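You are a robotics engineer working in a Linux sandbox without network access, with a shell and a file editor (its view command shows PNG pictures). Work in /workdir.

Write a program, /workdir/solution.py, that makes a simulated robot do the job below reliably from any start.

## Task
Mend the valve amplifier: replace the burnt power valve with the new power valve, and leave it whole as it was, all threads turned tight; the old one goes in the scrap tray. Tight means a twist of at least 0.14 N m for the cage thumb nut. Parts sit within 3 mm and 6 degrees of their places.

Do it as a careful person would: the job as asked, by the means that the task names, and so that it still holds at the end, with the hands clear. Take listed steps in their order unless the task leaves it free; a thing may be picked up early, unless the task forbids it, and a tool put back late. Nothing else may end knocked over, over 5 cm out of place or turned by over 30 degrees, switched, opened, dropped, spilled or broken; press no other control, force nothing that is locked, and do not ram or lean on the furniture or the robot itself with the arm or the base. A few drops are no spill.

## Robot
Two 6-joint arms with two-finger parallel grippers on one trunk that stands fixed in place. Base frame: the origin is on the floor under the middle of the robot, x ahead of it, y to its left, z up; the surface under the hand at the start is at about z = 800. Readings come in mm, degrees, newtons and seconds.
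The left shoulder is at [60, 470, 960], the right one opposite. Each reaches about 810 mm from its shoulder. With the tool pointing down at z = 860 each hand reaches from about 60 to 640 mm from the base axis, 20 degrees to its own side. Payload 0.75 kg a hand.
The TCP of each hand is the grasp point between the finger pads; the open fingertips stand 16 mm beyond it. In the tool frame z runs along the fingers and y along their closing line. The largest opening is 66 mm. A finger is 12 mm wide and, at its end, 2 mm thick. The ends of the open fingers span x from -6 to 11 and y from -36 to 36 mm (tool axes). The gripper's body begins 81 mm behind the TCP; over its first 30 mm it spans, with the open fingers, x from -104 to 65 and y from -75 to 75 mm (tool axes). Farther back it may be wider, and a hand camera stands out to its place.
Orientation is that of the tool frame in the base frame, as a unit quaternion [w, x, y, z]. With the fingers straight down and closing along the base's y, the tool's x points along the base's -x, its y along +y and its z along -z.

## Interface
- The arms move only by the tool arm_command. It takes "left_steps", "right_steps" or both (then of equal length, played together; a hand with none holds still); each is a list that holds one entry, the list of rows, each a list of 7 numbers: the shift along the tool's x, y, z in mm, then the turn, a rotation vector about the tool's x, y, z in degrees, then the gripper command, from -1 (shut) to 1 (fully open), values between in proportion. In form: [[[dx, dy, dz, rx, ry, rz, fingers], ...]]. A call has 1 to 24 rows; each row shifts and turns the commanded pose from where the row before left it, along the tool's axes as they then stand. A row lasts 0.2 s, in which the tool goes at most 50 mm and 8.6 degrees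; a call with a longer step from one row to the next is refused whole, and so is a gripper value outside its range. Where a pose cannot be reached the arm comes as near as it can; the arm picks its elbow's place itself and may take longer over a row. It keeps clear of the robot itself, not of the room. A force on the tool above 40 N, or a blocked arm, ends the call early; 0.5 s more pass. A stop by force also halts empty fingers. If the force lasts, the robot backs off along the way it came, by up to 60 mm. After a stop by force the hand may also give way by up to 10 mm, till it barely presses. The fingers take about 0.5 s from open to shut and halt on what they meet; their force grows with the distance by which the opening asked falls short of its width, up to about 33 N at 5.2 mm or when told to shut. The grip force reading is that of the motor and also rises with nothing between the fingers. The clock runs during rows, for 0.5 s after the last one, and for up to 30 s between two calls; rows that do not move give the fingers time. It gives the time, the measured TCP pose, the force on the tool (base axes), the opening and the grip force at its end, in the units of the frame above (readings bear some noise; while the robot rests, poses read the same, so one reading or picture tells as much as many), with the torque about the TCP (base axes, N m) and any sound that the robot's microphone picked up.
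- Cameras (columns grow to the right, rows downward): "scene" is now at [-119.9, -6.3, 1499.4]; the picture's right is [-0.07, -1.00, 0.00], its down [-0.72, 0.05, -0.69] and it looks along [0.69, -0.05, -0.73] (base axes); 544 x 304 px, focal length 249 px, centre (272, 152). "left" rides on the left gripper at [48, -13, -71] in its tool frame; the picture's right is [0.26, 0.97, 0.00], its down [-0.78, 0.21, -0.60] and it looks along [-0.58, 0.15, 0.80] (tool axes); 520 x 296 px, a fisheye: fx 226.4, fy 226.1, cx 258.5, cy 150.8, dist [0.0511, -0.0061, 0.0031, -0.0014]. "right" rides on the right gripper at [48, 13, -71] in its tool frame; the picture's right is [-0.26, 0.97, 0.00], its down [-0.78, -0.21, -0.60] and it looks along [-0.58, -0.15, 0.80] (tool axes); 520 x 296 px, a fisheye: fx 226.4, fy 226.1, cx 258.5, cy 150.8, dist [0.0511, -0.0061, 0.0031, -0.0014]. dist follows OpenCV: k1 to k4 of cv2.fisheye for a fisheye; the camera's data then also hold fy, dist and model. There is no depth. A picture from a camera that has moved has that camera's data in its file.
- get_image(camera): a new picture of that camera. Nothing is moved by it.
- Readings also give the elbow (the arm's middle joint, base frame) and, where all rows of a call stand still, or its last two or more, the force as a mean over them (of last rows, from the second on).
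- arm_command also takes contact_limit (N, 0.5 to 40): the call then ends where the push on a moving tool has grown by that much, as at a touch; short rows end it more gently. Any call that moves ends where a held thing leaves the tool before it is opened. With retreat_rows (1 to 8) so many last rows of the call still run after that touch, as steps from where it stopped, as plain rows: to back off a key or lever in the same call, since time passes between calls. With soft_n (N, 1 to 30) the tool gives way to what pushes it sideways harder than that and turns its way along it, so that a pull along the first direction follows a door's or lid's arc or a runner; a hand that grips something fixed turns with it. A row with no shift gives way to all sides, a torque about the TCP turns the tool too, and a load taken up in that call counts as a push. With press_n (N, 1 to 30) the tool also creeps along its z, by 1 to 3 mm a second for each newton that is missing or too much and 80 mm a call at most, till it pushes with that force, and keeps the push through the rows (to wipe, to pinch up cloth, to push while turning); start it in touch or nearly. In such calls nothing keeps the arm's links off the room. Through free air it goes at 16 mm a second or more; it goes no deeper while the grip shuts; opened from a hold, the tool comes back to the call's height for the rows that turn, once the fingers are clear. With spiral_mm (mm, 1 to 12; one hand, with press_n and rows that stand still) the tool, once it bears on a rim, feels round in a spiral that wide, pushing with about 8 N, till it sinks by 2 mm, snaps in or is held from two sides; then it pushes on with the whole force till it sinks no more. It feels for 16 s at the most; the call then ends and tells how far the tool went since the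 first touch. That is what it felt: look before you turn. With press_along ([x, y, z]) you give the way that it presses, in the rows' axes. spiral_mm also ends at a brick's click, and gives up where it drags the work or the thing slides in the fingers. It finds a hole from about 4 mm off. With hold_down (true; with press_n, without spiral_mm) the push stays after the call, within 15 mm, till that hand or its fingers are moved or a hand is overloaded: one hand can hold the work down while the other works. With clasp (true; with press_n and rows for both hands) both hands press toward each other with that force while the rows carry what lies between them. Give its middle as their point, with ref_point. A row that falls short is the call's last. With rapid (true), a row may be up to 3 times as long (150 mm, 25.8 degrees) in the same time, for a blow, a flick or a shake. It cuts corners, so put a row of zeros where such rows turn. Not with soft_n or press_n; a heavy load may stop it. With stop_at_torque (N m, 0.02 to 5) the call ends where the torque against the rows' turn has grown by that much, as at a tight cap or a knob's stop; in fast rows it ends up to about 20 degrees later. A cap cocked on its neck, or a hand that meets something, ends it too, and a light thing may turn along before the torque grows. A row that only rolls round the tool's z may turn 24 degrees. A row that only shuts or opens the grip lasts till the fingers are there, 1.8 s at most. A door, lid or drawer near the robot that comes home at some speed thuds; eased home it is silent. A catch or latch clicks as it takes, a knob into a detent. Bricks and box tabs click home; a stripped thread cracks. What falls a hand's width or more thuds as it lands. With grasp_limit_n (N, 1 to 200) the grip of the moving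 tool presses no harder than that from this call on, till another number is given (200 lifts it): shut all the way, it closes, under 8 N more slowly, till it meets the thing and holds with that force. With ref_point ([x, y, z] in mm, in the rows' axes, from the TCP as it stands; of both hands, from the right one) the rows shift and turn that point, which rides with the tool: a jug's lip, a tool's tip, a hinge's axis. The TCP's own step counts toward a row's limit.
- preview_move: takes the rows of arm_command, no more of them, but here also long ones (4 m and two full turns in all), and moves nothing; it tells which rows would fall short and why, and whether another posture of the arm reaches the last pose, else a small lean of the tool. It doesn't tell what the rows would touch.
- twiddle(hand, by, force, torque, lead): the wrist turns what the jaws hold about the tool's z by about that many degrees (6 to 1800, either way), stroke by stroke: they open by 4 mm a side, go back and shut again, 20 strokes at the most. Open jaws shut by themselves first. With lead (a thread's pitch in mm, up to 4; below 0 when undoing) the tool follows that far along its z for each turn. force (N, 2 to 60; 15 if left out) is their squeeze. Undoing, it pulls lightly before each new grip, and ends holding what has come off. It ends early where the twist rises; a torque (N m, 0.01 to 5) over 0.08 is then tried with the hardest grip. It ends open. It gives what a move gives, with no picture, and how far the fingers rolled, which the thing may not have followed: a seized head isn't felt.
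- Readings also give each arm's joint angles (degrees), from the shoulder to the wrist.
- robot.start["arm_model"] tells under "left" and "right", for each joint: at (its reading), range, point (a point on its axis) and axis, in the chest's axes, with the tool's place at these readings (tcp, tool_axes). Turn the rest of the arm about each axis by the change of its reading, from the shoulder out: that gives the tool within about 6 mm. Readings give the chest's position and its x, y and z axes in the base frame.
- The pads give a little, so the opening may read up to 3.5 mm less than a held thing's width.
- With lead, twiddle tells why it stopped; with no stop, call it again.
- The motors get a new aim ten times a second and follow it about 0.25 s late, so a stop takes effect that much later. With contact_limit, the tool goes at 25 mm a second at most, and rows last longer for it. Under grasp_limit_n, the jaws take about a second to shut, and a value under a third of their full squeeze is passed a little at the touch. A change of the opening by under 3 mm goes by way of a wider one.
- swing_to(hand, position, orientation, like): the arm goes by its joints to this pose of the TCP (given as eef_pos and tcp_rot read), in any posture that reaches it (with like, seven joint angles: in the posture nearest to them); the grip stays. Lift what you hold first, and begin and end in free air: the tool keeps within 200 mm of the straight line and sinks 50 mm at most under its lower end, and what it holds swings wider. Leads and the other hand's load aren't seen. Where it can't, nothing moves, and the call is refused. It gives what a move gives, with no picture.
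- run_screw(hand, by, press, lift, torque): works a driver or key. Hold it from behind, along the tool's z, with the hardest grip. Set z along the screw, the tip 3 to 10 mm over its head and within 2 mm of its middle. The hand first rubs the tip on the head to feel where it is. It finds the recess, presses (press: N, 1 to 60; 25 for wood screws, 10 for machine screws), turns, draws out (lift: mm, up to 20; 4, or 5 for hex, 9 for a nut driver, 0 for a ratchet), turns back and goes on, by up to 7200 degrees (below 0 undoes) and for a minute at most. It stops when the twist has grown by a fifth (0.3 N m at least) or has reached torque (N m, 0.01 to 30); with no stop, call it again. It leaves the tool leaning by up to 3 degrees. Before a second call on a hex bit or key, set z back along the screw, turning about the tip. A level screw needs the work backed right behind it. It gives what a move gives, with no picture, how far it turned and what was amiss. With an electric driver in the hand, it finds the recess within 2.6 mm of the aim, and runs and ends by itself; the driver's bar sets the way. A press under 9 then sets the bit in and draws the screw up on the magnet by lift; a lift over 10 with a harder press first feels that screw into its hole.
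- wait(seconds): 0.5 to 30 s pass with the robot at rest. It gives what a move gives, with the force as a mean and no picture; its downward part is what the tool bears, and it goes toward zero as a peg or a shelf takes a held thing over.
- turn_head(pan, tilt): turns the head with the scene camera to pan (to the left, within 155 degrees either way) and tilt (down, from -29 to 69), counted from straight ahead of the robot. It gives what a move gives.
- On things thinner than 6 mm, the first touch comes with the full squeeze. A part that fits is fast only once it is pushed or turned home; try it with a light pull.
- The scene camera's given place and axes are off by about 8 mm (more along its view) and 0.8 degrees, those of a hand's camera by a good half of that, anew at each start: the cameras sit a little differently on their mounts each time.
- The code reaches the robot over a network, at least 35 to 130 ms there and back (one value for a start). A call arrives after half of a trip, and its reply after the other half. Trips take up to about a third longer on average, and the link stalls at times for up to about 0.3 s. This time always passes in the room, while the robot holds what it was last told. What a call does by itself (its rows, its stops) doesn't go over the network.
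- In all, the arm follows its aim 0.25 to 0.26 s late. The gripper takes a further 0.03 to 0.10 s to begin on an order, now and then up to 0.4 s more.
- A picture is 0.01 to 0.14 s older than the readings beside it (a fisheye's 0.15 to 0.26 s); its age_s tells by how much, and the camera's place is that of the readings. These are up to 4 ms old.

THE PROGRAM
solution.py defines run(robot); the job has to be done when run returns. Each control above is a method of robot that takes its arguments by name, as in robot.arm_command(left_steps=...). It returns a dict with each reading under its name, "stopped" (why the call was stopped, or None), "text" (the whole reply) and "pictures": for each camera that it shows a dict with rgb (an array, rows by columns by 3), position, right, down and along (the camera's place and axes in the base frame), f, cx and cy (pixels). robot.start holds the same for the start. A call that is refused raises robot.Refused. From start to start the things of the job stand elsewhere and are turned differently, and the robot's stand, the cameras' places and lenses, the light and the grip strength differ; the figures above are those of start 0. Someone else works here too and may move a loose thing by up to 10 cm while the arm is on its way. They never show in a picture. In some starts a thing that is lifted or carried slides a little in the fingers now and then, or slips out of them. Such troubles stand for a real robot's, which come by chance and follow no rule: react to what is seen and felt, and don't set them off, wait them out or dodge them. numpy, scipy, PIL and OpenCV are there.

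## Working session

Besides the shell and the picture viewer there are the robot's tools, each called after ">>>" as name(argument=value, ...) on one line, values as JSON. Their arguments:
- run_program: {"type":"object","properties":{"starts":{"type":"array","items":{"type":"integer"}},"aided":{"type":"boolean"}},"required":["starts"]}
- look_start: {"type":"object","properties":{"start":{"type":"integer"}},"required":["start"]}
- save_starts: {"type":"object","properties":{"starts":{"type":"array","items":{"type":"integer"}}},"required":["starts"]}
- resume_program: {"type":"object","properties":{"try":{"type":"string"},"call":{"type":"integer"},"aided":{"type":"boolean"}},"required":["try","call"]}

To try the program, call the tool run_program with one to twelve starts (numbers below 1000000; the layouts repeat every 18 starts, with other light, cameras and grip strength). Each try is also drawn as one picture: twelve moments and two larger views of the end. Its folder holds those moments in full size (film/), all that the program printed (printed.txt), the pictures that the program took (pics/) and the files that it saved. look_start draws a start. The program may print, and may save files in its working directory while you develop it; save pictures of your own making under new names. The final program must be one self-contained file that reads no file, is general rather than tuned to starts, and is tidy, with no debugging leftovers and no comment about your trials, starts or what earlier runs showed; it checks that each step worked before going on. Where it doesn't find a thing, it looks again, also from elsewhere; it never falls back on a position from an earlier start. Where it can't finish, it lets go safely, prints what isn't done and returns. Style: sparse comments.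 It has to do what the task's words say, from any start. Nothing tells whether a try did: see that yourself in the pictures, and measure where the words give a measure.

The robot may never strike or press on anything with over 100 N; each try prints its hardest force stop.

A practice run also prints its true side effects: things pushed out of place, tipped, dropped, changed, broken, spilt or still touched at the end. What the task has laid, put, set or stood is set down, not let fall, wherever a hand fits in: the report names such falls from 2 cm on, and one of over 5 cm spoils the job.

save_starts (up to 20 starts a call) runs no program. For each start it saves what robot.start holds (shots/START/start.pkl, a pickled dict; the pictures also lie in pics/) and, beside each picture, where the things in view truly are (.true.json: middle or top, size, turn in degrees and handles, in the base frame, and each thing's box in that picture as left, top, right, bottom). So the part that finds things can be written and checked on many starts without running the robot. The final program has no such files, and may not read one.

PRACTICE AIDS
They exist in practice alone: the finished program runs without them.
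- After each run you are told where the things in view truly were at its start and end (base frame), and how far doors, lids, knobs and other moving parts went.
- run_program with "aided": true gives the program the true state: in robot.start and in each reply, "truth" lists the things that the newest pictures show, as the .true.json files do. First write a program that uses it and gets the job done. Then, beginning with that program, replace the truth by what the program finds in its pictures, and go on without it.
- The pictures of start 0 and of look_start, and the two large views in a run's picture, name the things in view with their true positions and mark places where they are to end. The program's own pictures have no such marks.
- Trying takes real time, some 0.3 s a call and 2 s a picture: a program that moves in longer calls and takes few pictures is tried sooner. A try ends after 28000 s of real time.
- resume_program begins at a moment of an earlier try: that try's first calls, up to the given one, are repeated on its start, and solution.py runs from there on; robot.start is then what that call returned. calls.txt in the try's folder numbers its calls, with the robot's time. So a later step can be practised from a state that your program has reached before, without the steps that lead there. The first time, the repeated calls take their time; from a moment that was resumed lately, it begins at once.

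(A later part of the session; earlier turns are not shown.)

View /workdir/tmp/a.png

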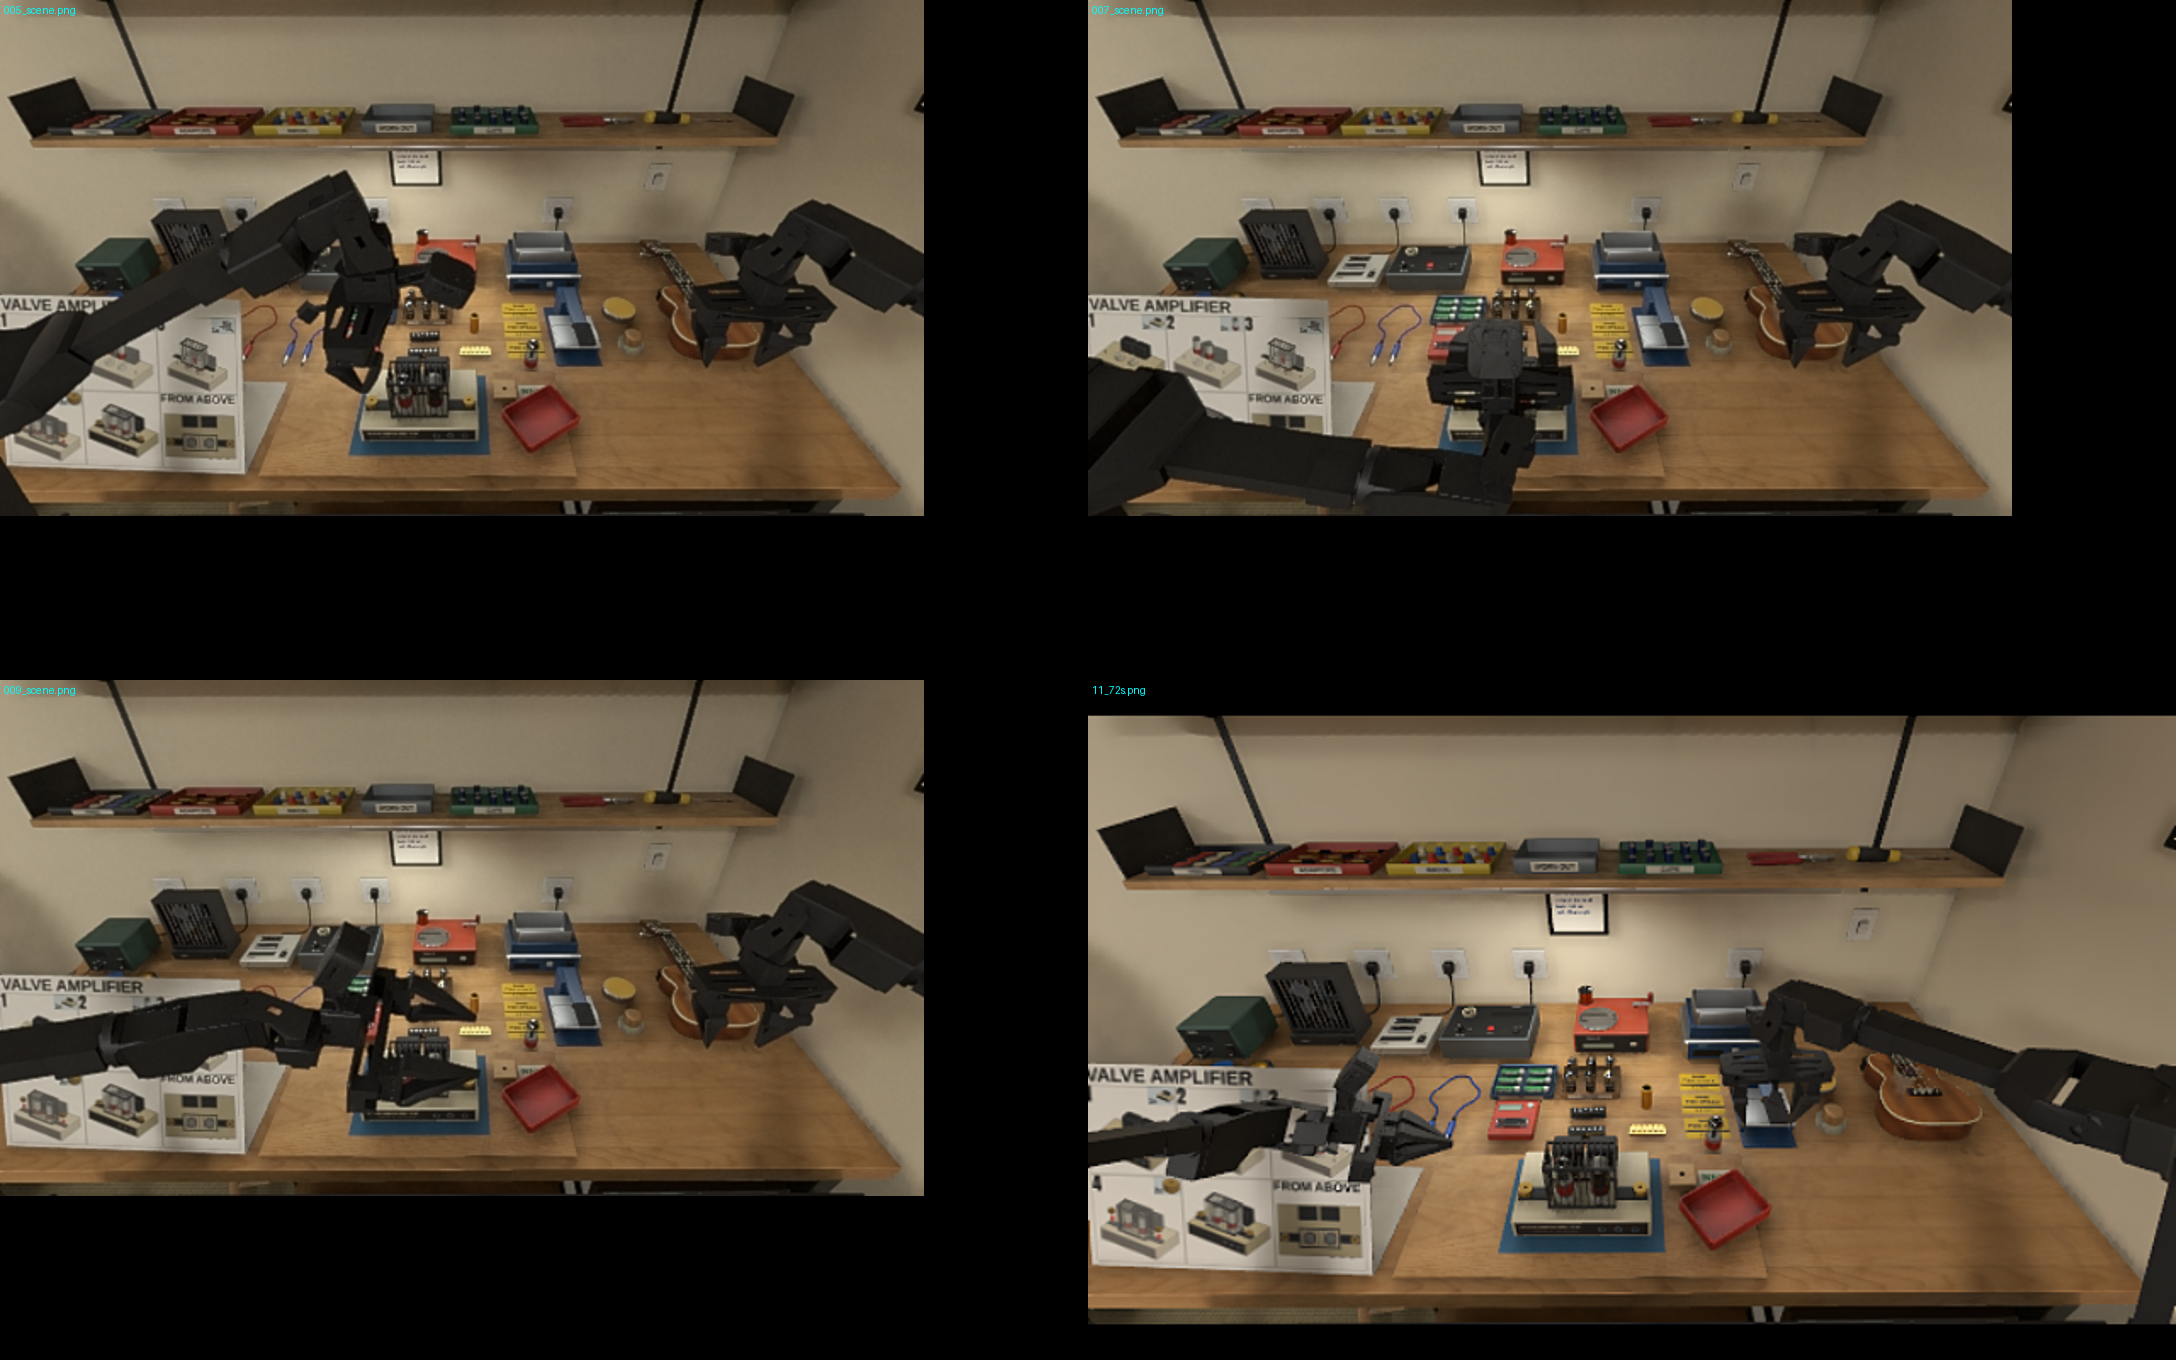

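```bash
cd /workdir; ls runs/004_start0; cat > kin.py <<'E'
import numpy as np
from scipy.spatial.transform import Rotation as Rot
def Rq(q): return Rot.from_quat([q[1],q[2],q[3],q[0]]).as_matrix()
class Kin:
    def __init__(s,m,chest=(0,0,960)):
        k=[0,1,3,4,5,6]
        s.q0=np.array(m['at'])[k]; s.pt=np.array(m['point'])[k]+chest; s.ax=np.array(m['axis'])[k]; s.ax/=np.linalg.norm(s.ax,axis=1)[:,None]
        s.tcp=np.array(m['tcp'])+chest; s.R0=Rot.from_matrix(np.array(m['tool_axes']).T).as_matrix()
    def fk(s,q):
        R=np.eye(3);t=np.zeros(3);P=[];A=[]
        for i in range(6):
            P.append(R@s.pt[i]+t);A.append(R@s.ax[i])
            r=Rot.from_rotvec(s.ax[i]*np.radians(q[i]-s.q0[i])).as_matrix()
            t=t+R@(s.pt[i]-r@s.pt[i]);R=R@r
        p=R@s.tcp+t
        J=np.array([np.r_[np.cross(a,p-o),a] for a,o in zip(A,P)]).T
        return p,R@s.R0,J
    def ik(s,p,R,q):
        q=np.array(q,float)
        for i in range(30):
            a,B,J=s.fk(q); e=np.r_[p-a,Rot.from_matrix(R@B.T).as_rotvec()]
            q+=np.degrees(np.linalg.lstsq(J,e,rcond=None)[0])
        return q
E
python3 - <<'E'
import pickle,numpy as np
from kin import *
np.set_printoptions(precision=2,suppress=True,linewidth=200)
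st=pickle.load(open('shots/0/start.pkl','rb'))
K={s:Kin(st['arm_model'][s]) for s in ('left','right')}
L=pickle.load(open('runs/004_start0/log.pkl','rb'))
n=0
for e in L:
    if e[0]=='pic': continue
    sd,p,R,r=e; n+=1
    q=np.array(r[sd+'_joint angles'])[[0,1,3,4,5,6]]
    a,B,J=K[sd].fk(q)
    if n<7 or sd=='right':
        qc=K[sd].ik(p,R,q)
        print(sd,q,'fkerr',a-r[sd+'_eef_pos'],np.degrees(Rot.from_matrix(B@Rq(r[sd+'_tcp_rot']).T).as_rotvec()),'q-qc',q-qc, 'tau',J.T@np.r_[np.array(r[sd+'_wrist_force'])/1000,r[sd+'_torque']])
    if n==5: print(r['text'])
for s in range(0,18,3):
    m=pickle.load(open(f'shots/{s}/start.pkl','rb'))
    k=Kin(m['arm_model']['left']); p,R,J=k.fk([0,0,90,0,90,0]); print(p,R.ravel(),m['chest position'])
    k=Kin(m['arm_model']['right']); p,R,J=k.fk([0,0,90,0,90,0]); print(p,R.ravel())
E
```

```text
calls.txt
film
film.png
log.pkl
pics
printed.txt
solution.py
right [ 31.9 -24.3 106.3   0.5  98.1  31.8] fkerr [-0.19 -0.01  0.35] [ 0.02 -0.05  0.01] q-qc [-0.37  0.58 -0.43  0.47 -0.09 -0.43] tau [-0.13 -0.07 -1.13 -0.11 -0.69  0.01]
left [ 69.5   9.9  59.5  -0.5 110.1 -20.4] fkerr [-0.64 -0.2   0.1 ] [-0.1  -0.04 -0.08] q-qc [ 0.22 -1.    1.19 -0.48 -0.72  0.38] tau [-0.21  0.13  0.93 -0.07  0.65 -0.01]
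left [ 91.7  13.8  92.8 -89.6  91.1 106.1] fkerr [ 0.11 -0.14 -0.01] [0.06 0.02 0.04] q-qc [ 0.38 -0.65  0.66 -0.02 -0.15 -0.45] tau [-1.   -0.54  0.44  0.31  0.61 -0.01]
left [  72.1  -13.8  109.8 -104.4  -18.   101.5] fkerr [ 0.44 -0.27 -0.44] [0.05 0.07 0.  ] q-qc [ 0.35 -0.59  0.66 -0.4   0.53  0.11] tau [ 0.56 -0.75  0.14 -0.03 -0.3  -0.03]
left [  73.3  -17.9  111.4 -165.2  -21.2  174.8] fkerr [0.2  0.06 0.45] [-0.02  0.07  0.12] q-qc [ -6434.82   -436.96    -27.94 -12798.97   5708.82  12327.5 ] tau [-0.24  0.22 -0.46 -0.    0.33  0.02]
clock: 15.7
left_eef_pos: [170.0, 37.9, 1164.0]
left_tcp_rot: [0.385, 0.47, 0.694, -0.386]
left_wrist_force: [1.0, -2.0, 0.4]
left_torque: [-0.05, 0.0, 0.03]
left_opening: 66.1
left_grip_force: 0.0
left_joint angles: [73.3, -17.9, 0.0, 111.4, -165.2, -21.2, 174.8]
left_elbow: [50.0, 504.1, 1264.2]
left hand out of reach, approached as far as the arm can: row 4 (row 4: joint 6 at its end (1 is at the shoulder); short by 16.0 mm and 8.0 degrees)
right_eef_pos: [251.1, -350.2, 1098.7]
right_tcp_rot: [-0.004, 0.001, 1.0, 0.002]
right_wrist_force: [0.7, 1.1, 0.8]
right_torque: [0.0, -0.02, 0.01]
right_opening: 66.1
right_grip_force: 0.0
right_joint angles: [31.6, -24.5, 0.0, 106.7, 0.5, 98.2, 31.7]
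right_elbow: [0.1, -507.0, 1257.9]
left joints allow a turn about the tool's z of: [350.0, 0.0]
chest position: [-0.1, -0.0, 960.2]
chest axes: [[1.0, 0.0, 0.0], [0.0, 1.0, 0.0], [0.0, 0.0, 1.0]]
head pan, tilt: [0.1, 35.0]
left [ 61.3  -7.8 117.4   0.9  -6.9  53.7] fkerr [0.24 0.27 0.13] [0.01 0.04 0.05] q-qc [-1073.39 -1538.94  -139.29  1391.46   507.34  3141.71] tau [-0.44 -0.43  0.19  0.01  0.1  -0.02]
right [36.9 40.2 50.1  0.6 90.1 37. ] fkerr [0.11 0.31 0.05] [ 0.01 -0.06  0.08] q-qc [-0.35 -0.34  0.72  0.57 -0.02 -0.21] tau [0.19 0.78 1.54 0.06 1.11 0.  ]
right [39.3 37.4 68.4  0.6 76.6 39.2] fkerr [ 0.08 -0.24  0.35] [0.08 0.   0.02] q-qc [-0.32  2.25 -0.19  0.57  0.31 -0.37] tau [-0.12  0.07 -1.2  -0.05 -1.03  0.02]
right [47.  37.1 65.5  0.6 79.9 47. ] fkerr [ 0.38 -0.28  0.21] [ 0.06  0.02 -0.05] q-qc [-0.35  2.02  0.67  0.57 -0.23 -0.3 ] tau [ 0.28  0.68  0.4   0.06 -0.02 -0.02]
right [47.1 36.3 51.7  0.6 94.6 47.1] fkerr [-0.19 -0.15 -0.49] [-0.12  0.1   0.11] q-qc [-0.25  2.15  0.6   0.57 -0.19 -0.21] tau [-0.    0.71  0.43  0.02 -0.01  0.01]
right [47.1 36.2 51.5  0.6 94.8 47.1] fkerr [0.06 0.09 0.36] [0.07 0.03 0.11] q-qc [-0.25  2.02  0.64  0.57 -0.2  -0.21] tau [-0.08  0.44  0.27 -0.03 -0.02  0.01]
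right [48.1  3.3 98.8  0.6 79.4 48.1] fkerr [-0.26 -0.31  0.05] [-0.03  0.13 -0.05] q-qc [-0.27  1.85 -1.04  0.56  0.65 -0.21] tau [ 0.2  -0.1  -1.1   0.1  -0.64 -0.02]
right [ 48.1   7.5 111.1   0.5  60.9  48. ] fkerr [ 0.24 -0.07  0.06] [-0.02 -0.06  0.04] q-qc [-0.27 -0.54 -0.64  0.46  0.65 -0.3 ] tau [ 0.02 -0.41 -0.47 -0.05 -0.03 -0.01]
right [38.6 20.1 94.1  0.7 66.  38.3] fkerr [-0.46  0.31 -0.2 ] [-0.08  0.05  0.08] q-qc [ 0.15 -0.16  0.55  0.67 -0.23 -0.1 ] tau [0.39 0.42 1.35 0.18 0.74 0.01]
right [38.4 17.2 81.7  0.7 83.5 38.2] fkerr [-0.04 -0.08  0.14] [0.09 0.09 0.06] q-qc [-0.05  1.99  0.37  0.67  0.   -0.21] tau [ 0.17  0.74  0.53  0.1  -0.01  0.01]
[ 419.61  469.97 1060.25] [-1. -0.  0. -0.  1. -0. -0. -0. -1.] [-0.1, -0.0, 960.2]
[ 419.71 -470.03 1060.28] [-1.  0.  0.  0.  1. -0. -0. -0. -1.]
[ 419.6   470.03 1060.2 ] [-1. -0.  0. -0.  1.  0. -0.  0. -1.] [0.1, -0.0, 960.1]
[ 419.69 -470.03 1060.26] [-1.  0.  0.  0.  1. -0. -0. -0. -1.]
[ 419.61  469.97 1060.24] [-1. -0.  0. -0.  1. -0. -0. -0. -1.] [0.2, -0.1, 959.7]
[ 419.68 -470.03 1060.24] [-1.  0.  0.  0.  1. -0. -0. -0. -1.]
[ 419.62  470.03 1060.22] [-1. -0.  0. -0.  1. -0. -0. -0. -1.] [-0.0, -0.1, 960.0]
[ 419.6  -470.03 1060.3 ] [-1.  0.  0.  0.  1.  0. -0.  0. -1.]
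[ 419.55  470.   1060.29] [-1. -0.  0. -0.  1.  0. -0.  0. -1.] [-0.2, -0.0, 960.1]
[ 419.58 -470.05 1060.24] [-1.  0.  0.  0.  1. -0. -0. -0. -1.]
[ 419.64  470.05 1060.3 ] [-1. -0.  0. -0.  1. -0. -0. -0. -1.] [0.0, 0.0, 960.0]
[ 419.65 -470.04 1060.22] [-1.  0.  0.  0.  1. -0. -0. -0. -1.]
```

```bash
cd /workdir; mkdir -p src; cat > src/a_base.py <<'E'
import numpy as np
import cv2
from scipy import ndimage
from scipy.spatial.transform import Rotation

SIDES = ("left", "right")
DOWN = np.diag([-1.0, 1.0, -1.0])
EX, EY, EZ = np.eye(3)


def unit(v):
    return np.asarray(v, float) / np.linalg.norm(v)


def rot(axis, degrees):
    return Rotation.from_rotvec(unit(axis) * np.radians(degrees)).as_matrix()


def exp(w):
    return cv2.Rodrigues(np.asarray(w, float))[0]


def log(R):
    return Rotation.from_matrix(R).as_rotvec()


def angle(R):
    return np.degrees(np.linalg.norm(log(R)))


def pose(p=(0, 0, 0), R=None):
    T = np.eye(4)
    T[:3, 3] = p
    if R is not None:
        T[:3, :3] = R
    return T


def inv(T):
    return pose(-T[:3, :3].T @ T[:3, 3], T[:3, :3].T)


def apply(T, points):
    return np.asarray(points, float) @ T[:3, :3].T + T[:3, 3]


def blend(A, B, t):
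    return pose(A[:3, 3] + t * (B[:3, 3] - A[:3, 3]), A[:3, :3] @ exp(t * log(A[:3, :3].T @ B[:3, :3])))


def wrap(a):
    return (np.asarray(a) + 180.0) % 360.0 - 180.0


class Kinematics:
    """A yaw joint, two pitch joints and a ball wrist; angles in degrees."""

    UPPER, OFFSET, FORE, TOOL = 300.0, 60.0, 300.0, 199.7

    def __init__(self, model, chest):
        used = [0, 1, 3, 4, 5, 6]
        self.shoulder = np.array(model["point"][1]) + chest
        self.sign = np.sign(model["axis"][0][2])
        self.low, self.high = np.array(model["range"])[used].T

    def frames(self, q):
        s = self.sign
        R1 = exp(EZ * np.radians(s * q[0]))
        R2 = R1 @ exp(EY * np.radians(q[1]))
        R3 = R2 @ exp(EY * np.radians(q[2]))
        R4 = R3 @ exp(EZ * np.radians(s * q[3]))
        R5 = R4 @ exp(EY * np.radians(q[4]))
        R6 = R5 @ exp(EZ * np.radians(s * q[5]))
        elbow = self.shoulder + R2 @ [self.OFFSET, 0, self.UPPER]
        wrist = elbow + R3[:, 2] * self.FORE
        points = np.array([self.shoulder, self.shoulder, elbow, wrist, wrist, wrist])
        axes = np.array([s * EZ, R1[:, 1], R1[:, 1], s * R3[:, 2], R4[:, 1], s * R5[:, 2]])
        return pose(wrist + R6[:, 2] * self.TOOL, R6), points, axes

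    def forward(self, q):
        return self.frames(q)[0]

    def jacobian(self, q):
        T, points, axes = self.frames(q)
        return np.vstack([np.cross(axes, T[:3, 3] - points).T, axes.T])

    def inverse(self, T, near=None):
        """The joint angles for T, in the wrist posture of near; None if out of reach."""
        s = self.sign
        w = T[:3, 3] - T[:3, 2] * self.TOOL - self.shoulder
        upper, d = np.hypot(self.UPPER, self.OFFSET), np.linalg.norm(w)
        c = (d * d - upper ** 2 - self.FORE ** 2) / (2 * upper * self.FORE)
        if abs(c) >= 1:
            return None
        bend, skew = np.arccos(c), np.arctan2(self.OFFSET, self.UPPER)
        yaw = np.arctan2(w[1], w[0])
        pitch = np.arctan2(np.hypot(w[0], w[1]), w[2]) - np.arctan2(self.FORE * np.sin(bend), upper + self.FORE * c) - skew
        M = (exp(EZ * yaw) @ exp(EY * (pitch + bend + skew))).T @ T[:3, :3]
        a, b, c = np.degrees([np.arctan2(M[1, 2], M[0, 2]), np.arccos(np.clip(M[2, 2], -1, 1)), np.arctan2(M[2, 1], -M[2, 0])])
        first = np.degrees([s * yaw, pitch, bend + skew])
        q, flipped = np.r_[first, s * a, b, s * c], np.r_[first, wrap(s * a + 180), -b, wrap(s * c + 180)]
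        if near is None:
            return q
        for option in (q, flipped):
            option[3:] = near[3:] + wrap(option[3:] - near[3:])
        return min((q, flipped), key=lambda option: np.abs(option - near)[3:].sum())

    def margin(self, q):
        """Degrees left to the nearest joint limit or stretched posture."""
        if q is None:
            return -99.0
        return min((q - self.low).min(), (self.high - q).min(), q[2] - 24, abs(q[4]) - 8)
E
python3 - <<'E'
import pickle,numpy as np,sys
exec(open('src/a_base.py').read())
from kin import Kin
np.set_printoptions(precision=2,suppress=True,linewidth=200)
st=pickle.load(open('shots/0/start.pkl','rb'))
for s in SIDES:
    K=Kin(st['arm_model'][s]); k=Kinematics(st['arm_model'][s],np.array([0,0,960.]))
    for i in range(4):
        q=np.array([30,10,80,0,60,0])+np.random.uniform(-50,50,6)
        p,R,J=K.fk(q); T=k.forward(q)
        print(T[:3,3]-p,angle(T[:3,:3].T@R),k.inverse(T)-q,np.abs(J-k.jacobian(q)).max())
E
```

```text
[ 0.29 -0.27 -0.01] 0.060753401367378924 [ 0. -0.  0.  0.  0.  0.] 0.39199290743806614
[ 0.32 -0.06  0.26] 0.06565149659126776 [-0.  0. -0.  0.  0.  0.] 0.32134767864783953
[ 0.35 -0.19 -0.05] 0.06405848418418685 [ 0.  0.  0.  0. -0. -0.] 0.39412003677159646
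[ 0.39 -0.08  0.1 ] 0.0641860757907508 [ 0. -0.  0. -0. -0.  0.] 0.39936843610161077
[0.08 0.27 0.06] 0.06187083145005848 [ 0. -0.  0.  0.  0. -0.] 0.2883611542787321
[ 0.34 -0.08  0.09] 0.06359594391812905 [ 0. -0.  0. -0. -0.  0.] 0.33920034742737926
[ 0.41  0.21 -0.02] 0.06502834613696194 [-0.  0. -0.  0.  0. -0.] 0.45613639377745585
[ 0.2  -0.07 -0.35] 0.06446766257966381 [ 0. -0.  0.  0.  0. -0.] 0.28036649831864224
```

```bash
cd /workdir; cat > src/x_arm0.py <<'E'
import pickle
np.set_printoptions(precision=2,suppress=True,linewidth=200)
LOG=[]
def Rq(q): return Rotation.from_quat([q[1],q[2],q[3],q[0]]).as_matrix()
class Arm:
    def __init__(s,robot,side):
        s.rb,s.side=robot,side; s.kin=Kinematics(robot.start['arm_model'][side],np.array([0,0,960.])); s.take(robot.start); s.sync(); s.g=1
    def take(s,r):
        s.r=r; s.T=pose(r[s.side+'_eef_pos'],Rq(r[s.side+'_tcp_rot'])); s.q=s.kin.inverse(s.T,np.array(r[s.side+'_joint angles'])[[0,1,3,4,5,6]])
        s.F=np.array(r.get(s.side+'_mean force',r[s.side+'_wrist_force']))
    def sync(s): s.C=s.T.copy()
    @property
    def qc(s): return s.kin.inverse(s.C,s.q)
    def send(s,poses,show=True,tag='',**kw):
        for k in range(0,len(poses),24):
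            rows=[]
            for P in poses[k:k+24]:
                D=inv(s.C)@P; rows.append([float(x) for x in list(D[:3,3])+list(np.degrees(log(D[:3,:3])))+[s.g]]); s.C=P
            r=s.rb.arm_command(**{s.side+'_steps':[rows]},**kw); s.take(r)
            LOG.append(dict(kind='move',side=s.side,tag=tag,C=s.C.copy(),T=s.T.copy(),q=s.q,qc=s.qc,r={k:v for k,v in r.items() if k not in('pictures','truth')}))
            if r['stopped'] or 'out of reach' in r['text']:
                print('STOP',r['stopped'],[l for l in r['text'].split('\n') if 'reach' in l]); s.sync(); break
        if show: print(s.side[0],tag,s.T[:3,3],'err',s.T[:3,3]-s.C[:3,3],'dq',s.q-s.qc,'F',s.F,r[s.side+'_torque'],r[s.side+'_opening'])
    def go(s,p,R=None,g=None,step=30,still=0,**kw):
        if g is not None: s.g=g
        G=pose(p,s.C[:3,:3] if R is None else R)
        n=int(max(1,np.ceil(np.linalg.norm(G[:3,3]-s.C[:3,3])/step),np.ceil(angle(G[:3,:3].T@s.C[:3,:3])/8)))
        P=[blend(s.C,G,(i+1)/n) for i in range(n)]
        q=s.qc
        for T in P:
            q=s.kin.inverse(T,q)
            if s.kin.margin(q)<0: print('skip',p,q); return False
        s.send(P+[G]*still,**kw); return True
    def pic(s,c=None,tag=''):
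        r=s.rb.get_image(camera=c or s.side); LOG.append(dict(kind='pic',side=s.side,cam=c or s.side,tag=tag,T=s.T.copy(),q=s.q,qc=s.qc,pic=r['pictures'][c or s.side],opening=s.r[s.side+'_opening'],truth=r.get('truth')))
def save(robot):
    pickle.dump(dict(start=robot.start,log=LOG),open('log.pkl','wb'))
def find(robot,name):
    t=robot.start['truth']; t=t['things'] if isinstance(t,dict) else t
    return [x for x in t if x['name']==name and 'centre' in x]
E
cat > src/x_exp1.py <<'E'
def run(robot):
    A={s:Arm(robot,s) for s in SIDES}
    c=np.array(find(robot,'valve cage')[0]['centre']); c[2]=0
    L,R=A['left'],A['right']
    R.go([250,-380,1100],DOWN); L.go([250,330,1120],DOWN)
    for a,sg in ((L,1),(R,-1)):
        a.go([300,c[1]+sg*100,1080],DOWN)
        for p,yaw,tilt in (([-40,0,1060],0,0),([0,60*sg,1040],0,0),([0,100*sg,1020],-45*sg,0),([0,100*sg,1010],-90*sg,0),([0,60*sg,1020],-90*sg,20),([-20,100*sg,1020],45*sg,0),([0,100*sg,1020],90*sg,0),([0,100*sg,1020],0,0),([40,100*sg,1020],0,-15),([-60,0,1020],0,20),([-100,0,980],0,35),([-100,70*sg,980],-30*sg,35),([-60,110*sg,1000],-60*sg,25),([-60,100*sg,1050],0,0)):
            if a.go(c+p,rot(EZ,yaw)@rot(EY,-tilt)@DOWN,still=1): a.pic(tag='amp')
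        for g in (0.6,0.2,-0.2,-0.6,-1,1):
            a.go(a.C[:3,3],g=g,still=2,show=False); a.pic(tag='finger')
        a.go(c+[-10,90*sg,1020],DOWN)
        q0=a.qc
        for j in range(6):
            for d in (1,2,3,2.5,2,1.5,1,0,-1,-0.5,0):
                q=q0.copy(); q[j]+=d*(0.7 if j<3 else 1)*(-1 if j in(1,2) else 1); a.send([a.kin.forward(q)]*2,tag='j%d %s'%(j,d),show=False)
                if d in (3,1,-1,0) and sg>0: a.pic(tag='j%d'%j)
        if sg>0:
            a.go(c+[-30,200,1000],DOWN,g=-1); a.go(c+[-30,200,880])
            for z in range(850,770,-8): a.go(c+[-30,200,z],still=3,tag='down')
            a.pic(tag='press')
            for z in range(786,860,8): a.go(c+[-30,200,z],still=3,tag='up')
            a.go(c+[-30,200,1050],g=1)
            a.go([250,300,1000],rot(EZ,70)@rot(EY,-25)@DOWN); a.pic(tag='sheet')
            a.go([250,330,1120],DOWN)
    save(robot)
E
cat src/a_base.py src/x_arm0.py src/x_exp1.py > solution.py
```

```text
(no output)
```

>>> run_program(starts=[0,14,16], aided=true)

```text
start 0: the program ran to its end; ended at 255 s after 273 calls; force stops 7, the hardest at 57 N; side effects: none; picture: runs/005_start0/film.png
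truly, at the start (base frame, mm): valve cage middle [355.0, 80.0, 900.0], turned -90.0 degrees; power valve middle [355.0, 107.0, 895.0], turned -90.0 degrees; power valve middle [490.0, -143.0, 839.0], turned 159.0 degrees; cage thumb nut middle [355.0, 168.0, 864.0], turned -90.0 degrees; cage thumb nut middle [355.0, -8.0, 864.0], turned -90.0 degrees; burnt power valve middle [355.0, 53.0, 895.0], turned -90.0 degrees; scrap tray top [352.0, -142.0, 813.0], turned 121.0 degrees; valve amplifier middle [375.0, 80.0, 854.0], turned -90.0 degrees; amplifier service board middle [360.0, 80.0, 812.0], turned -90.0 degrees; scrap tray middle [352.0, -142.0, 821.0], turned 121.0 degrees; pickup bobbin middle [525.0, 90.0, 807.0], turned -87.0 degrees; cell tester middle [550.0, 230.0, 814.0], turned -90.0 degrees; pickup bobbin middle [575.0, 90.0, 807.0], turned -88.0 degrees; guitar bridge middle [530.0, -25.0, 806.0], turned -90.0 degrees; jack plug middle [518.0, 350.0, 807.0], turned -90.0 degrees; pick punch lever middle [553.0, -250.0, 880.0], turned to -0.0 degrees (shut 0.0, open 10.0)
truly, at the end (base frame, mm): valve cage middle [355.0, 80.0, 900.0], turned -90.0 degrees; power valve middle [355.0, 107.0, 895.0], turned -90.0 degrees; power valve middle [490.0, -143.0, 839.0], turned 159.0 degrees; cage thumb nut middle [355.0, 168.0, 864.0], turned -90.0 degrees; cage thumb nut middle [355.0, -8.0, 864.0], turned -90.0 degrees; burnt power valve middle [355.0, 53.0, 895.0], turned -90.0 degrees; scrap tray top [352.0, -142.0, 813.0], turned 120.0 degrees; valve amplifier middle [375.0, 80.0, 854.0], turned -90.0 degrees; amplifier service board middle [360.0, 80.0, 812.0], turned -90.0 degrees; scrap tray middle [352.0, -142.0, 821.0], turned 120.0 degrees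; guitar bridge middle [530.0, -25.0, 806.0], turned -90.0 degrees; pickup bobbin middle [525.0, 90.0, 807.0], turned -87.0 degrees; plastic card middle [540.0, -140.0, 801.0], turned -89.0 degrees; brass slide middle [600.0, -25.0, 825.0], turned -90.0 degrees; pickup bobbin middle [575.0, 90.0, 807.0], turned -88.0 degrees; pick punch lever middle [553.0, -250.0, 880.0], turned to -0.0 degrees (shut 0.0, open 10.0)
truly, parts that move: pick punch lever turns from 0 (shut) to 10 (open) degrees: -0 at the start, -0 to -0 on the way, -0 at the end; cell tester test button slides from 0 (shut) to 3 (open) mm: -0 at the start, -0 to -0 on the way, -0 at the end

l up [319.6 282.8 838. ] err [-5.4  2.8 -4. ] dq [ 0.12  0.2   0.68  0.09  0.19 -0.07] F [-0.1  -0.05 -2.84] [-0.07, -0.04, 0.02] 0.0
l up [319.4 282.8 845.4] err [-5.6  2.8 -4.6] dq [ 0.09  0.28  0.7   0.19  0.19 -0.17] F [-0.19  0.   -2.65] [-0.08, -0.13, 0.0] 0.0
l up [320.  282.3 854.2] err [-5.   2.3 -3.8] dq [ 0.15  0.21  0.58  0.07  0.29 -0.02] F [ 0.01 -0.18 -2.32] [-0.07, -0.07, 0.02] 0.0
l  [ 324.5  280.2 1042.8] err [-0.5  0.2 -7.2] dq [-0.17  0.77  0.51  0.31 -0.08 -0.21] F [ 0.8 -0.4 -1.7] [-0.04, -0.07, 0.0] 65.9
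l  [ 250.5  299.4 1008.1] err [ 0.5 -0.6  8.1] dq [-0.   -1.05 -0.73 -0.03  0.52 -0.39] F [ 0.9 -0.7  0.9] [-0.07, -0.04, -0.03] 65.9
l  [ 248.3  329.9 1119.5] err [-1.7 -0.1 -0.5] dq [ 0.46  0.03  0.07 -0.23  0.35  0.64] F [-0.8  0.4 -2. ] [-0.04, -0.1, 0.0] 65.9
r  [ 299.3  -25.2 1084.9] err [-0.7 -5.2  4.9] dq [-0.33 -2.53  3.68  0.35 -1.5  -0.19] F [-2.4 -5.8 -2.5] [0.04, 0.02, -0.02] 66.1
skip [ 315.   80. 1060.] None
skip [ 355.   20. 1040.] None
r  [ 351.   -20.4 1029.4] err [-4.  -0.4  9.4] dq [ 0.21 -1.6   1.11  0.35 -0.43  0.28] F [-0.2  1.3  1.7] [-0.09, 0.08, 0.0] 66.1
r  [ 352.8  -20.  1016.8] err [-2.2  0.   6.8] dq [-0.   -0.17 -1.02  0.55  0.96  0.13] F [-0.6 -0.6 -0.2] [0.0, 0.01, -0.02] 66.1
r  [ 353.3   21.2 1004.1] err [ -1.7   1.2 -15.9] dq [ 0.24  1.31  0.46 -0.1  -0.08  0.39] F [3.5 6.2 1. ] [-0.11, -0.01, 0.02] 66.1
r  [ 332.6  -21.5 1025.5] err [-2.4 -1.5  5.5] dq [ 0.07 -1.1   0.89  0.19 -0.23 -0.33] F [-3.4 -5.7 -2.4] [0.05, -0.06, -0.03] 66.1
r  [ 352.   -21.2 1024.8] err [-3.  -1.2  4.8] dq [ 0.08 -1.01  0.93  0.33 -0.1  -0.23] F [ 0.1 -0.4  0.5] [-0.06, 0.02, 0.0] 66.1
r  [ 352.7  -21.4 1021.1] err [-2.3 -1.4  1.1] dq [-0.04 -0.84  1.35  0.46 -0.35  0.31] F [-3.2 -4.6 -3.8] [0.05, -0.07, 0.03] 66.1
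skip [ 395.  -20. 1020.] None
skip [ 295.   80. 1020.] None
r  [253.8  76.1 986.1] err [-1.2 -3.9  6.1] dq [-0.08 -1.54  1.51  0.48 -0.17 -0.03] F [-1.1 -6.8 -1.8] [0.07, 0.03, 0.03] 66.1
r  [253.1   9.7 968.9] err [ -1.9  -0.3 -11.1] dq [ 0.35  1.16  0.17 -0.41  0.3   0.7 ] F [ 0.9  5.2 -0.1] [-0.04, -0.01, -0.06] 66.1
r  [292.6 -31.  984.7] err [ -2.4  -1.  -15.3] dq [ 0.24  1.19  0.81 -0.16 -0.25  0.29] F [-0.9 -0.2 -1.8] [0.07, -0.02, 0.04] 66.1
r  [ 292.1  -22.6 1055.1] err [-2.9 -2.6  5.1] dq [ 0.19 -1.2   1.08 -0.1  -0.19 -0.17] F [-4.2 -5.1 -2.9] [0.09, -0.06, 0.0] 66.1
r  [ 341.6  -12.6 1026. ] err [-3.4 -2.6  6. ] dq [ 0.07 -2.11  2.78  0.25 -1.05  0.03] F [-3.4 -6.1 -3.1] [0.05, -0.06, -0.03] 66.1

start 14: the program ran to its end; ended at 256 s after 277 calls; force stops 8, the hardest at 58 N; side effects: none; picture: runs/005_start14/film.png
truly, at the start (base frame, mm): valve cage middle [355.0, 30.0, 900.0], turned -90.0 degrees; power valve middle [355.0, 57.0, 895.0], turned -90.0 degrees; power valve middle [271.0, -18.0, 824.0], turned 16.0 degrees; cage thumb nut middle [355.0, 118.0, 864.0], turned -90.0 degrees; cage thumb nut middle [355.0, -58.0, 864.0], turned -90.0 degrees; burnt power valve middle [355.0, 3.0, 895.0], turned -90.0 degrees; scrap tray top [320.0, -170.0, 813.0], turned -90.0 degrees; scrap tray middle [320.0, -170.0, 821.0], turned -90.0 degrees; valve amplifier middle [375.0, 30.0, 854.0], turned -90.0 degrees; amplifier service board middle [360.0, 30.0, 812.0], turned -90.0 degrees; guitar bridge middle [530.0, -75.0, 806.0], turned -90.0 degrees; pick punch lever middle [553.0, -300.0, 880.0], turned to -0.0 degrees (shut 0.0, open 10.0); cell tester middle [550.0, 180.0, 814.0], turned -90.0 degrees; plastic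 card middle [540.0, -190.0, 801.0], turned -89.0 degrees; pickup bobbin middle [525.0, 40.0, 807.0], turned -87.0 degrees; jack plug middle [518.0, 300.0, 807.0], turned -90.0 degrees
truly, at the end (base frame, mm): valve cage middle [355.0, 30.0, 900.0], turned -90.0 degrees; power valve middle [355.0, 57.0, 895.0], turned -90.0 degrees; power valve middle [274.0, -17.0, 824.0], turned 16.0 degrees; cage thumb nut middle [355.0, 118.0, 864.0], turned -90.0 degrees; cage thumb nut middle [355.0, -58.0, 864.0], turned -90.0 degrees; burnt power valve middle [355.0, 3.0, 895.0], turned -90.0 degrees; scrap tray top [320.0, -170.0, 813.0], turned -90.0 degrees; valve amplifier middle [375.0, 30.0, 854.0], turned -90.0 degrees; scrap tray middle [320.0, -170.0, 821.0], turned -90.0 degrees; amplifier service board middle [360.0, 30.0, 812.0], turned -90.0 degrees; guitar bridge middle [530.0, -75.0, 806.0], turned -90.0 degrees; pickup bobbin middle [525.0, 40.0, 807.0], turned -87.0 degrees; plastic card middle [540.0, -190.0, 801.0], turned -89.0 degrees; brass slide middle [600.0, -75.0, 825.0], turned -90.0 degrees; pickup bobbin middle [575.0, 40.0, 807.0], turned -88.0 degrees; pick punch lever middle [553.0, -300.0, 880.0], turned to -0.0 degrees (shut 0.0, open 10.0)
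truly, parts that move: pick punch lever turns from 0 (shut) to 10 (open) degrees: -0 at the start, -0 to -0 on the way, -0 at the end; cell tester test button slides from 0 (shut) to 3 (open) mm: -0 at the start, -0 to -0 on the way, -0 at the end
.54  0.39] F [-0.15  0.27 -2.14] [-0.02, -0.1, 0.0] 0.0
l up [321.8 233.2 848.6] err [-3.2  3.2 -9.4] dq [ 0.06  1.19  0.49 -0.23 -0.3   0.34] F [-0.26  0.46 -2.36] [-0.04, -0.09, -0.01] 0.0
l  [ 326.   229.2 1039.1] err [  1.   -0.8 -10.9] dq [ 0.08  1.27  0.56 -0.17 -0.45  0.46] F [ 0.7  0.  -1.3] [0.01, -0.07, 0.02] 66.1
l  [ 251.1  296.6 1000.9] err [ 1.1 -3.4  0.9] dq [ 0.2   0.18 -0.47  0.02 -0.28  0.01] F [ 0.4 -0.8  0.4] [-0.11, 0.01, 0.0] 66.1
l  [ 250.7  328.4 1114.3] err [ 0.7 -1.6 -5.7] dq [ 0.27  0.39  0.8  -0.07 -0.7   0.71] F [ 0.4  0.1 -2.6] [-0.04, -0.09, 0.02] 66.1
r  [ 298.7  -70.3 1082.1] err [-1.3 -0.3  2.1] dq [ 0.15 -0.41  0.25 -0.08 -0.15  0.25] F [-2.7 -5.1 -2.6] [0.09, -0.04, 0.04] 66.1
skip [ 315.   30. 1060.] None
r  [ 353.   -25.9 1041.8] err [-2.   4.1  1.8] dq [ 0.47  1.41 -3.02 -0.14  1.39  0.54] F [-3.8 -4.2 -2.3] [0.07, -0.06, -0.04] 66.1
r  [ 354.6  -64.8 1005.7] err [ -0.4   5.2 -14.3] dq [ 0.39  2.4  -1.27 -0.    0.62  0.36] F [4.8 5.8 1.9] [-0.03, 0.09, -0.02] 66.1
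r  [355.8 -65.7 996.6] err [  0.8   4.3 -13.4] dq [ 0.33  2.59 -1.76 -0.28  1.07  0.64] F [ 0.8  1.3 -0.3] [0.01, -0.05, 0.01] 66.1
r  [ 354.6  -25.6 1004.8] err [ -0.4   4.4 -15.2] dq [ 0.5   2.27 -1.11 -0.54  0.67  1.03] F [3.6 5.5 0.1] [-0.1, 0.06, 0.01] 66.1
r  [ 332.3  -68.2 1023.4] err [-2.7  1.8  3.4] dq [ 0.47 -0.09 -0.5  -0.2   0.43  0.23] F [-3.1 -4.7 -2.5] [0.09, -0.08, -0.04] 66.1
r  [ 352.1  -68.  1023.1] err [-2.9  2.   3.1] dq [ 0.5  -0.02 -0.56 -0.25  0.5   0.08] F [-3.2 -4.2 -1.7] [0.06, -0.04, 0.02] 66.1
r  [ 353.3  -68.1 1022.6] err [-1.7  1.9  2.6] dq [ 0.32  0.14 -0.74 -0.09  0.53  0.66] F [-0.7 -1.3 -0.1] [-0.03, 0.02, 0.02] 66.1
skip [ 395.  -70. 1020.] None
r  [ 294.8   31.2 1022.8] err [-0.2  1.2  2.8] dq [ 0.07  0.53 -1.48 -0.06  0.91 -0.24] F [-2.3 -5.7 -2.3] [0.02, 0.0, 0.03] 66.1
r  [256.5  33.9 963. ] err [  1.5   3.9 -17. ] dq [ 0.01  2.81 -1.53 -0.26  0.61 -0.09] F [ 0.8  6.9 -0.7] [-0.11, 0.03, -0.05] 66.1
r  [254.9 -36.  968.5] err [ -0.1   4.  -11.5] dq [ 0.5   2.13 -0.78 -1.08  0.53  1.27] F [-0.5  4.2  0. ] [-0.11, 0.01, -0.03] 66.1
r  [293.1 -78.8 985.2] err [ -1.9   1.2 -14.8] dq [ 0.46  1.57  0.43 -0.51 -0.36  0.81] F [-0.1  0.3 -2.3] [0.07, -0.02, -0.02] 66.1
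r  [ 292.1  -69.3 1053. ] err [-2.9  0.7  3. ] dq [ 0.45 -0.56  0.3  -0.23 -0.26  0.31] F [-2.3 -4.3 -2.2] [0.1, -0.09, 0.0] 66.1
r  [ 340.3  -62.  1022.2] err [-4.7 -2.   2.2] dq [ 0.3  -0.95  1.16  0.03 -0.05  0.53] F [-2.3 -4.  -1.4] [-0.09, 0.06, -0.02] 65.7

start 16: the program ran to its end; ended at 245 s after 277 calls; force stops 7, the hardest at 58 N; side effects: none; picture: runs/005_start16/film.png
truly, at the start (base frame, mm): valve cage middle [355.0, 30.0, 900.0], turned -90.0 degrees; power valve middle [355.0, 57.0, 895.0], turned -90.0 degrees; power valve middle [505.0, -159.0, 839.0], turned 62.0 degrees; cage thumb nut middle [355.0, 118.0, 864.0], turned -90.0 degrees; cage thumb nut middle [355.0, -58.0, 864.0], turned -90.0 degrees; burnt power valve middle [355.0, 3.0, 895.0], turned -90.0 degrees; scrap tray top [320.0, -170.0, 813.0], turned -90.0 degrees; scrap tray middle [320.0, -170.0, 821.0], turned -90.0 degrees; valve amplifier middle [375.0, 30.0, 854.0], turned -90.0 degrees; amplifier service board middle [360.0, 30.0, 812.0], turned -90.0 degrees; guitar bridge middle [530.0, -75.0, 806.0], turned -90.0 degrees; pick punch lever middle [553.0, -300.0, 880.0], turned to -0.0 degrees (shut 0.0, open 10.0); pickup bobbin middle [525.0, 40.0, 807.0], turned -87.0 degrees; plastic card middle [540.0, -190.0, 801.0], turned -89.0 degrees; cell tester middle [550.0, 180.0, 814.0], turned -90.0 degrees; brass slide middle [600.0, -75.0, 825.0], turned -90.0 degrees
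truly, at the end (base frame, mm): valve cage middle [355.0, 30.0, 900.0], turned -90.0 degrees; power valve middle [355.0, 57.0, 895.0], turned -90.0 degrees; power valve middle [505.0, -159.0, 839.0], turned 62.0 degrees; cage thumb nut middle [355.0, 118.0, 864.0], turned -90.0 degrees; cage thumb nut middle [355.0, -58.0, 864.0], turned -90.0 degrees; burnt power valve middle [355.0, 3.0, 895.0], turned -90.0 degrees; scrap tray top [320.0, -170.0, 813.0], turned -90.0 degrees; valve amplifier middle [375.0, 30.0, 854.0], turned -90.0 degrees; scrap tray middle [320.0, -170.0, 821.0], turned -90.0 degrees; amplifier service board middle [360.0, 30.0, 812.0], turned -90.0 degrees; guitar bridge middle [530.0, -75.0, 806.0], turned -90.0 degrees; pickup bobbin middle [525.0, 40.0, 807.0], turned -87.0 degrees; plastic card middle [540.0, -190.0, 801.0], turned -89.0 degrees; brass slide middle [600.0, -75.0, 825.0], turned -90.0 degrees; pickup bobbin middle [575.0, 40.0, 807.0], turned -88.0 degrees; pick punch lever middle [553.0, -300.0, 880.0], turned to -0.0 degrees (shut 0.0, open 10.0)
truly, parts that move: pick punch lever turns from 0 (shut) to 10 (open) degrees: -0 at the start, -0 to -0 on the way, -0 at the end; cell tester test button slides from 0 (shut) to 3 (open) mm: -0 at the start, -0 to -0 on the way, -0 at the end
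11 -0.11 -0.18] F [-0.28  0.39 -2.4 ] [-0.07, -0.08, 0.01] 0.0
l up [322.6 233.9 847.6] err [ -2.4   3.9 -10.4] dq [-0.18  1.46  0.32 -0.1  -0.15 -0.24] F [-0.15  0.25 -2.3 ] [-0.06, -0.07, 0.01] 0.0
l  [ 325.6  229.6 1039.1] err [  0.6  -0.4 -10.9] dq [ 0.18  1.36  0.43 -0.36 -0.1  -0.02] F [ 0.7  0.1 -0.4] [-0.05, -0.01, 0.0] 66.0
l  [ 251.8  298.3 1003.6] err [ 1.8 -1.7  3.6] dq [ 0.05 -0.15 -0.62 -0.24  0.14 -0.26] F [ 0.4 -0.4  1. ] [-0.07, -0.01, -0.02] 66.0
l  [ 248.8  329.4 1117.4] err [-1.2 -0.6 -2.6] dq [ 0.66 -0.09  0.58 -0.44 -0.31  0.58] F [-0.7  0.2 -3. ] [-0.06, -0.07, 0.01] 66.0
r  [ 298.3  -71.9 1082.7] err [-1.7 -1.9  2.7] dq [ 0.08 -0.65  0.51 -0.04 -0.01  0.07] F [-2.3 -4.2 -3.5] [0.01, -0.03, 0.03] 66.0
skip [ 315.   30. 1060.] None
r  [ 352.1  -30.9 1041.7] err [-2.9 -0.9  1.7] dq [ 0.22 -1.32  2.11 -0.03 -0.95  0.21] F [-3.9 -4.8 -2.6] [0.09, -0.01, 0.01] 66.0
r  [ 354.5  -66.5 1006.4] err [ -0.5   3.5 -13.6] dq [ 0.29  2.03 -0.77 -0.    0.5   0.47] F [4.6 6.  1.5] [-0.11, 0.07, 0.01] 66.0
r  [355.4 -68.4 996.1] err [  0.4   1.6 -13.9] dq [ 0.19  1.85 -0.42 -0.3   0.35  0.66] F [1.9 4.1 0.9] [0.0, -0.03, 0.01] 66.0
r  [ 356.6  -27.7 1006. ] err [  1.6   2.3 -14. ] dq [ 0.22  2.09 -1.04 -0.6   0.75  0.77] F [3.9 5.9 1. ] [-0.06, 0.07, 0.04] 66.0
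r  [ 333.1  -70.9 1022.6] err [-1.9 -0.9  2.6] dq [ 0.29 -0.68  0.61 -0.4  -0.24 -0.21] F [-2.4 -4.3 -2. ] [0.07, -0.08, 0.0] 66.0
r  [ 352.9  -70.6 1024.1] err [-2.1 -0.6  4.1] dq [ 0.22 -0.66  0.3  -0.17  0.03  0.12] F [-2.9 -4.6 -2. ] [0.09, -0.03, 0.03] 66.0
r  [ 353.7  -70.9 1023.5] err [-1.3 -0.9  3.5] dq [ 0.11 -0.52  0.2  -0.12  0.1   0.55] F [-2.6 -3.2 -0.5] [0.03, -0.02, -0.03] 66.0
skip [ 395.  -70. 1020.] None
r  [ 295.9   29.2 1022.1] err [ 0.9 -0.8  2.1] dq [-0.11 -0.09 -0.25 -0.02  0.25 -0.33] F [-2.9 -5.2 -1.2] [0.11, -0.03, 0.01] 66.0
r  [257.7  30.2 962. ] err [  2.7   0.2 -18. ] dq [-0.28  2.24 -0.47  0.    0.28 -0.17] F [ 1.5  6.1 -0.1] [-0.1, 0.03, -0.05] 66.0
r  [252.6 -39.9 970.3] err [-2.4  0.1 -9.7] dq [ 0.52  1.2   0.04 -0.54  0.53  1.11] F [0.6 4.4 0. ] [-0.05, 0.0, -0.06] 66.0
r  [293.  -81.3 986.7] err [ -2.   -1.3 -13.3] dq [ 0.35  1.07  0.81 -0.64 -0.29  0.7 ] F [ 0.   1.2 -2.1] [0.08, -0.06, 0.01] 66.0
r  [ 293.1  -71.3 1052.3] err [-1.9 -1.3  2.3] dq [ 0.29 -0.63  0.54 -0.4  -0.14  0.02] F [-2.  -3.8 -1.9] [0.03, -0.06, 0.05] 66.0
r  [ 340.4  -63.3 1022.5] err [-4.6 -3.3  2.5] dq [ 0.26 -1.42  1.88 -0.09 -0.53  0.48] F [-3.1 -3.4 -2.5] [-0.03, 0.04, 0.01] 66.0
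```

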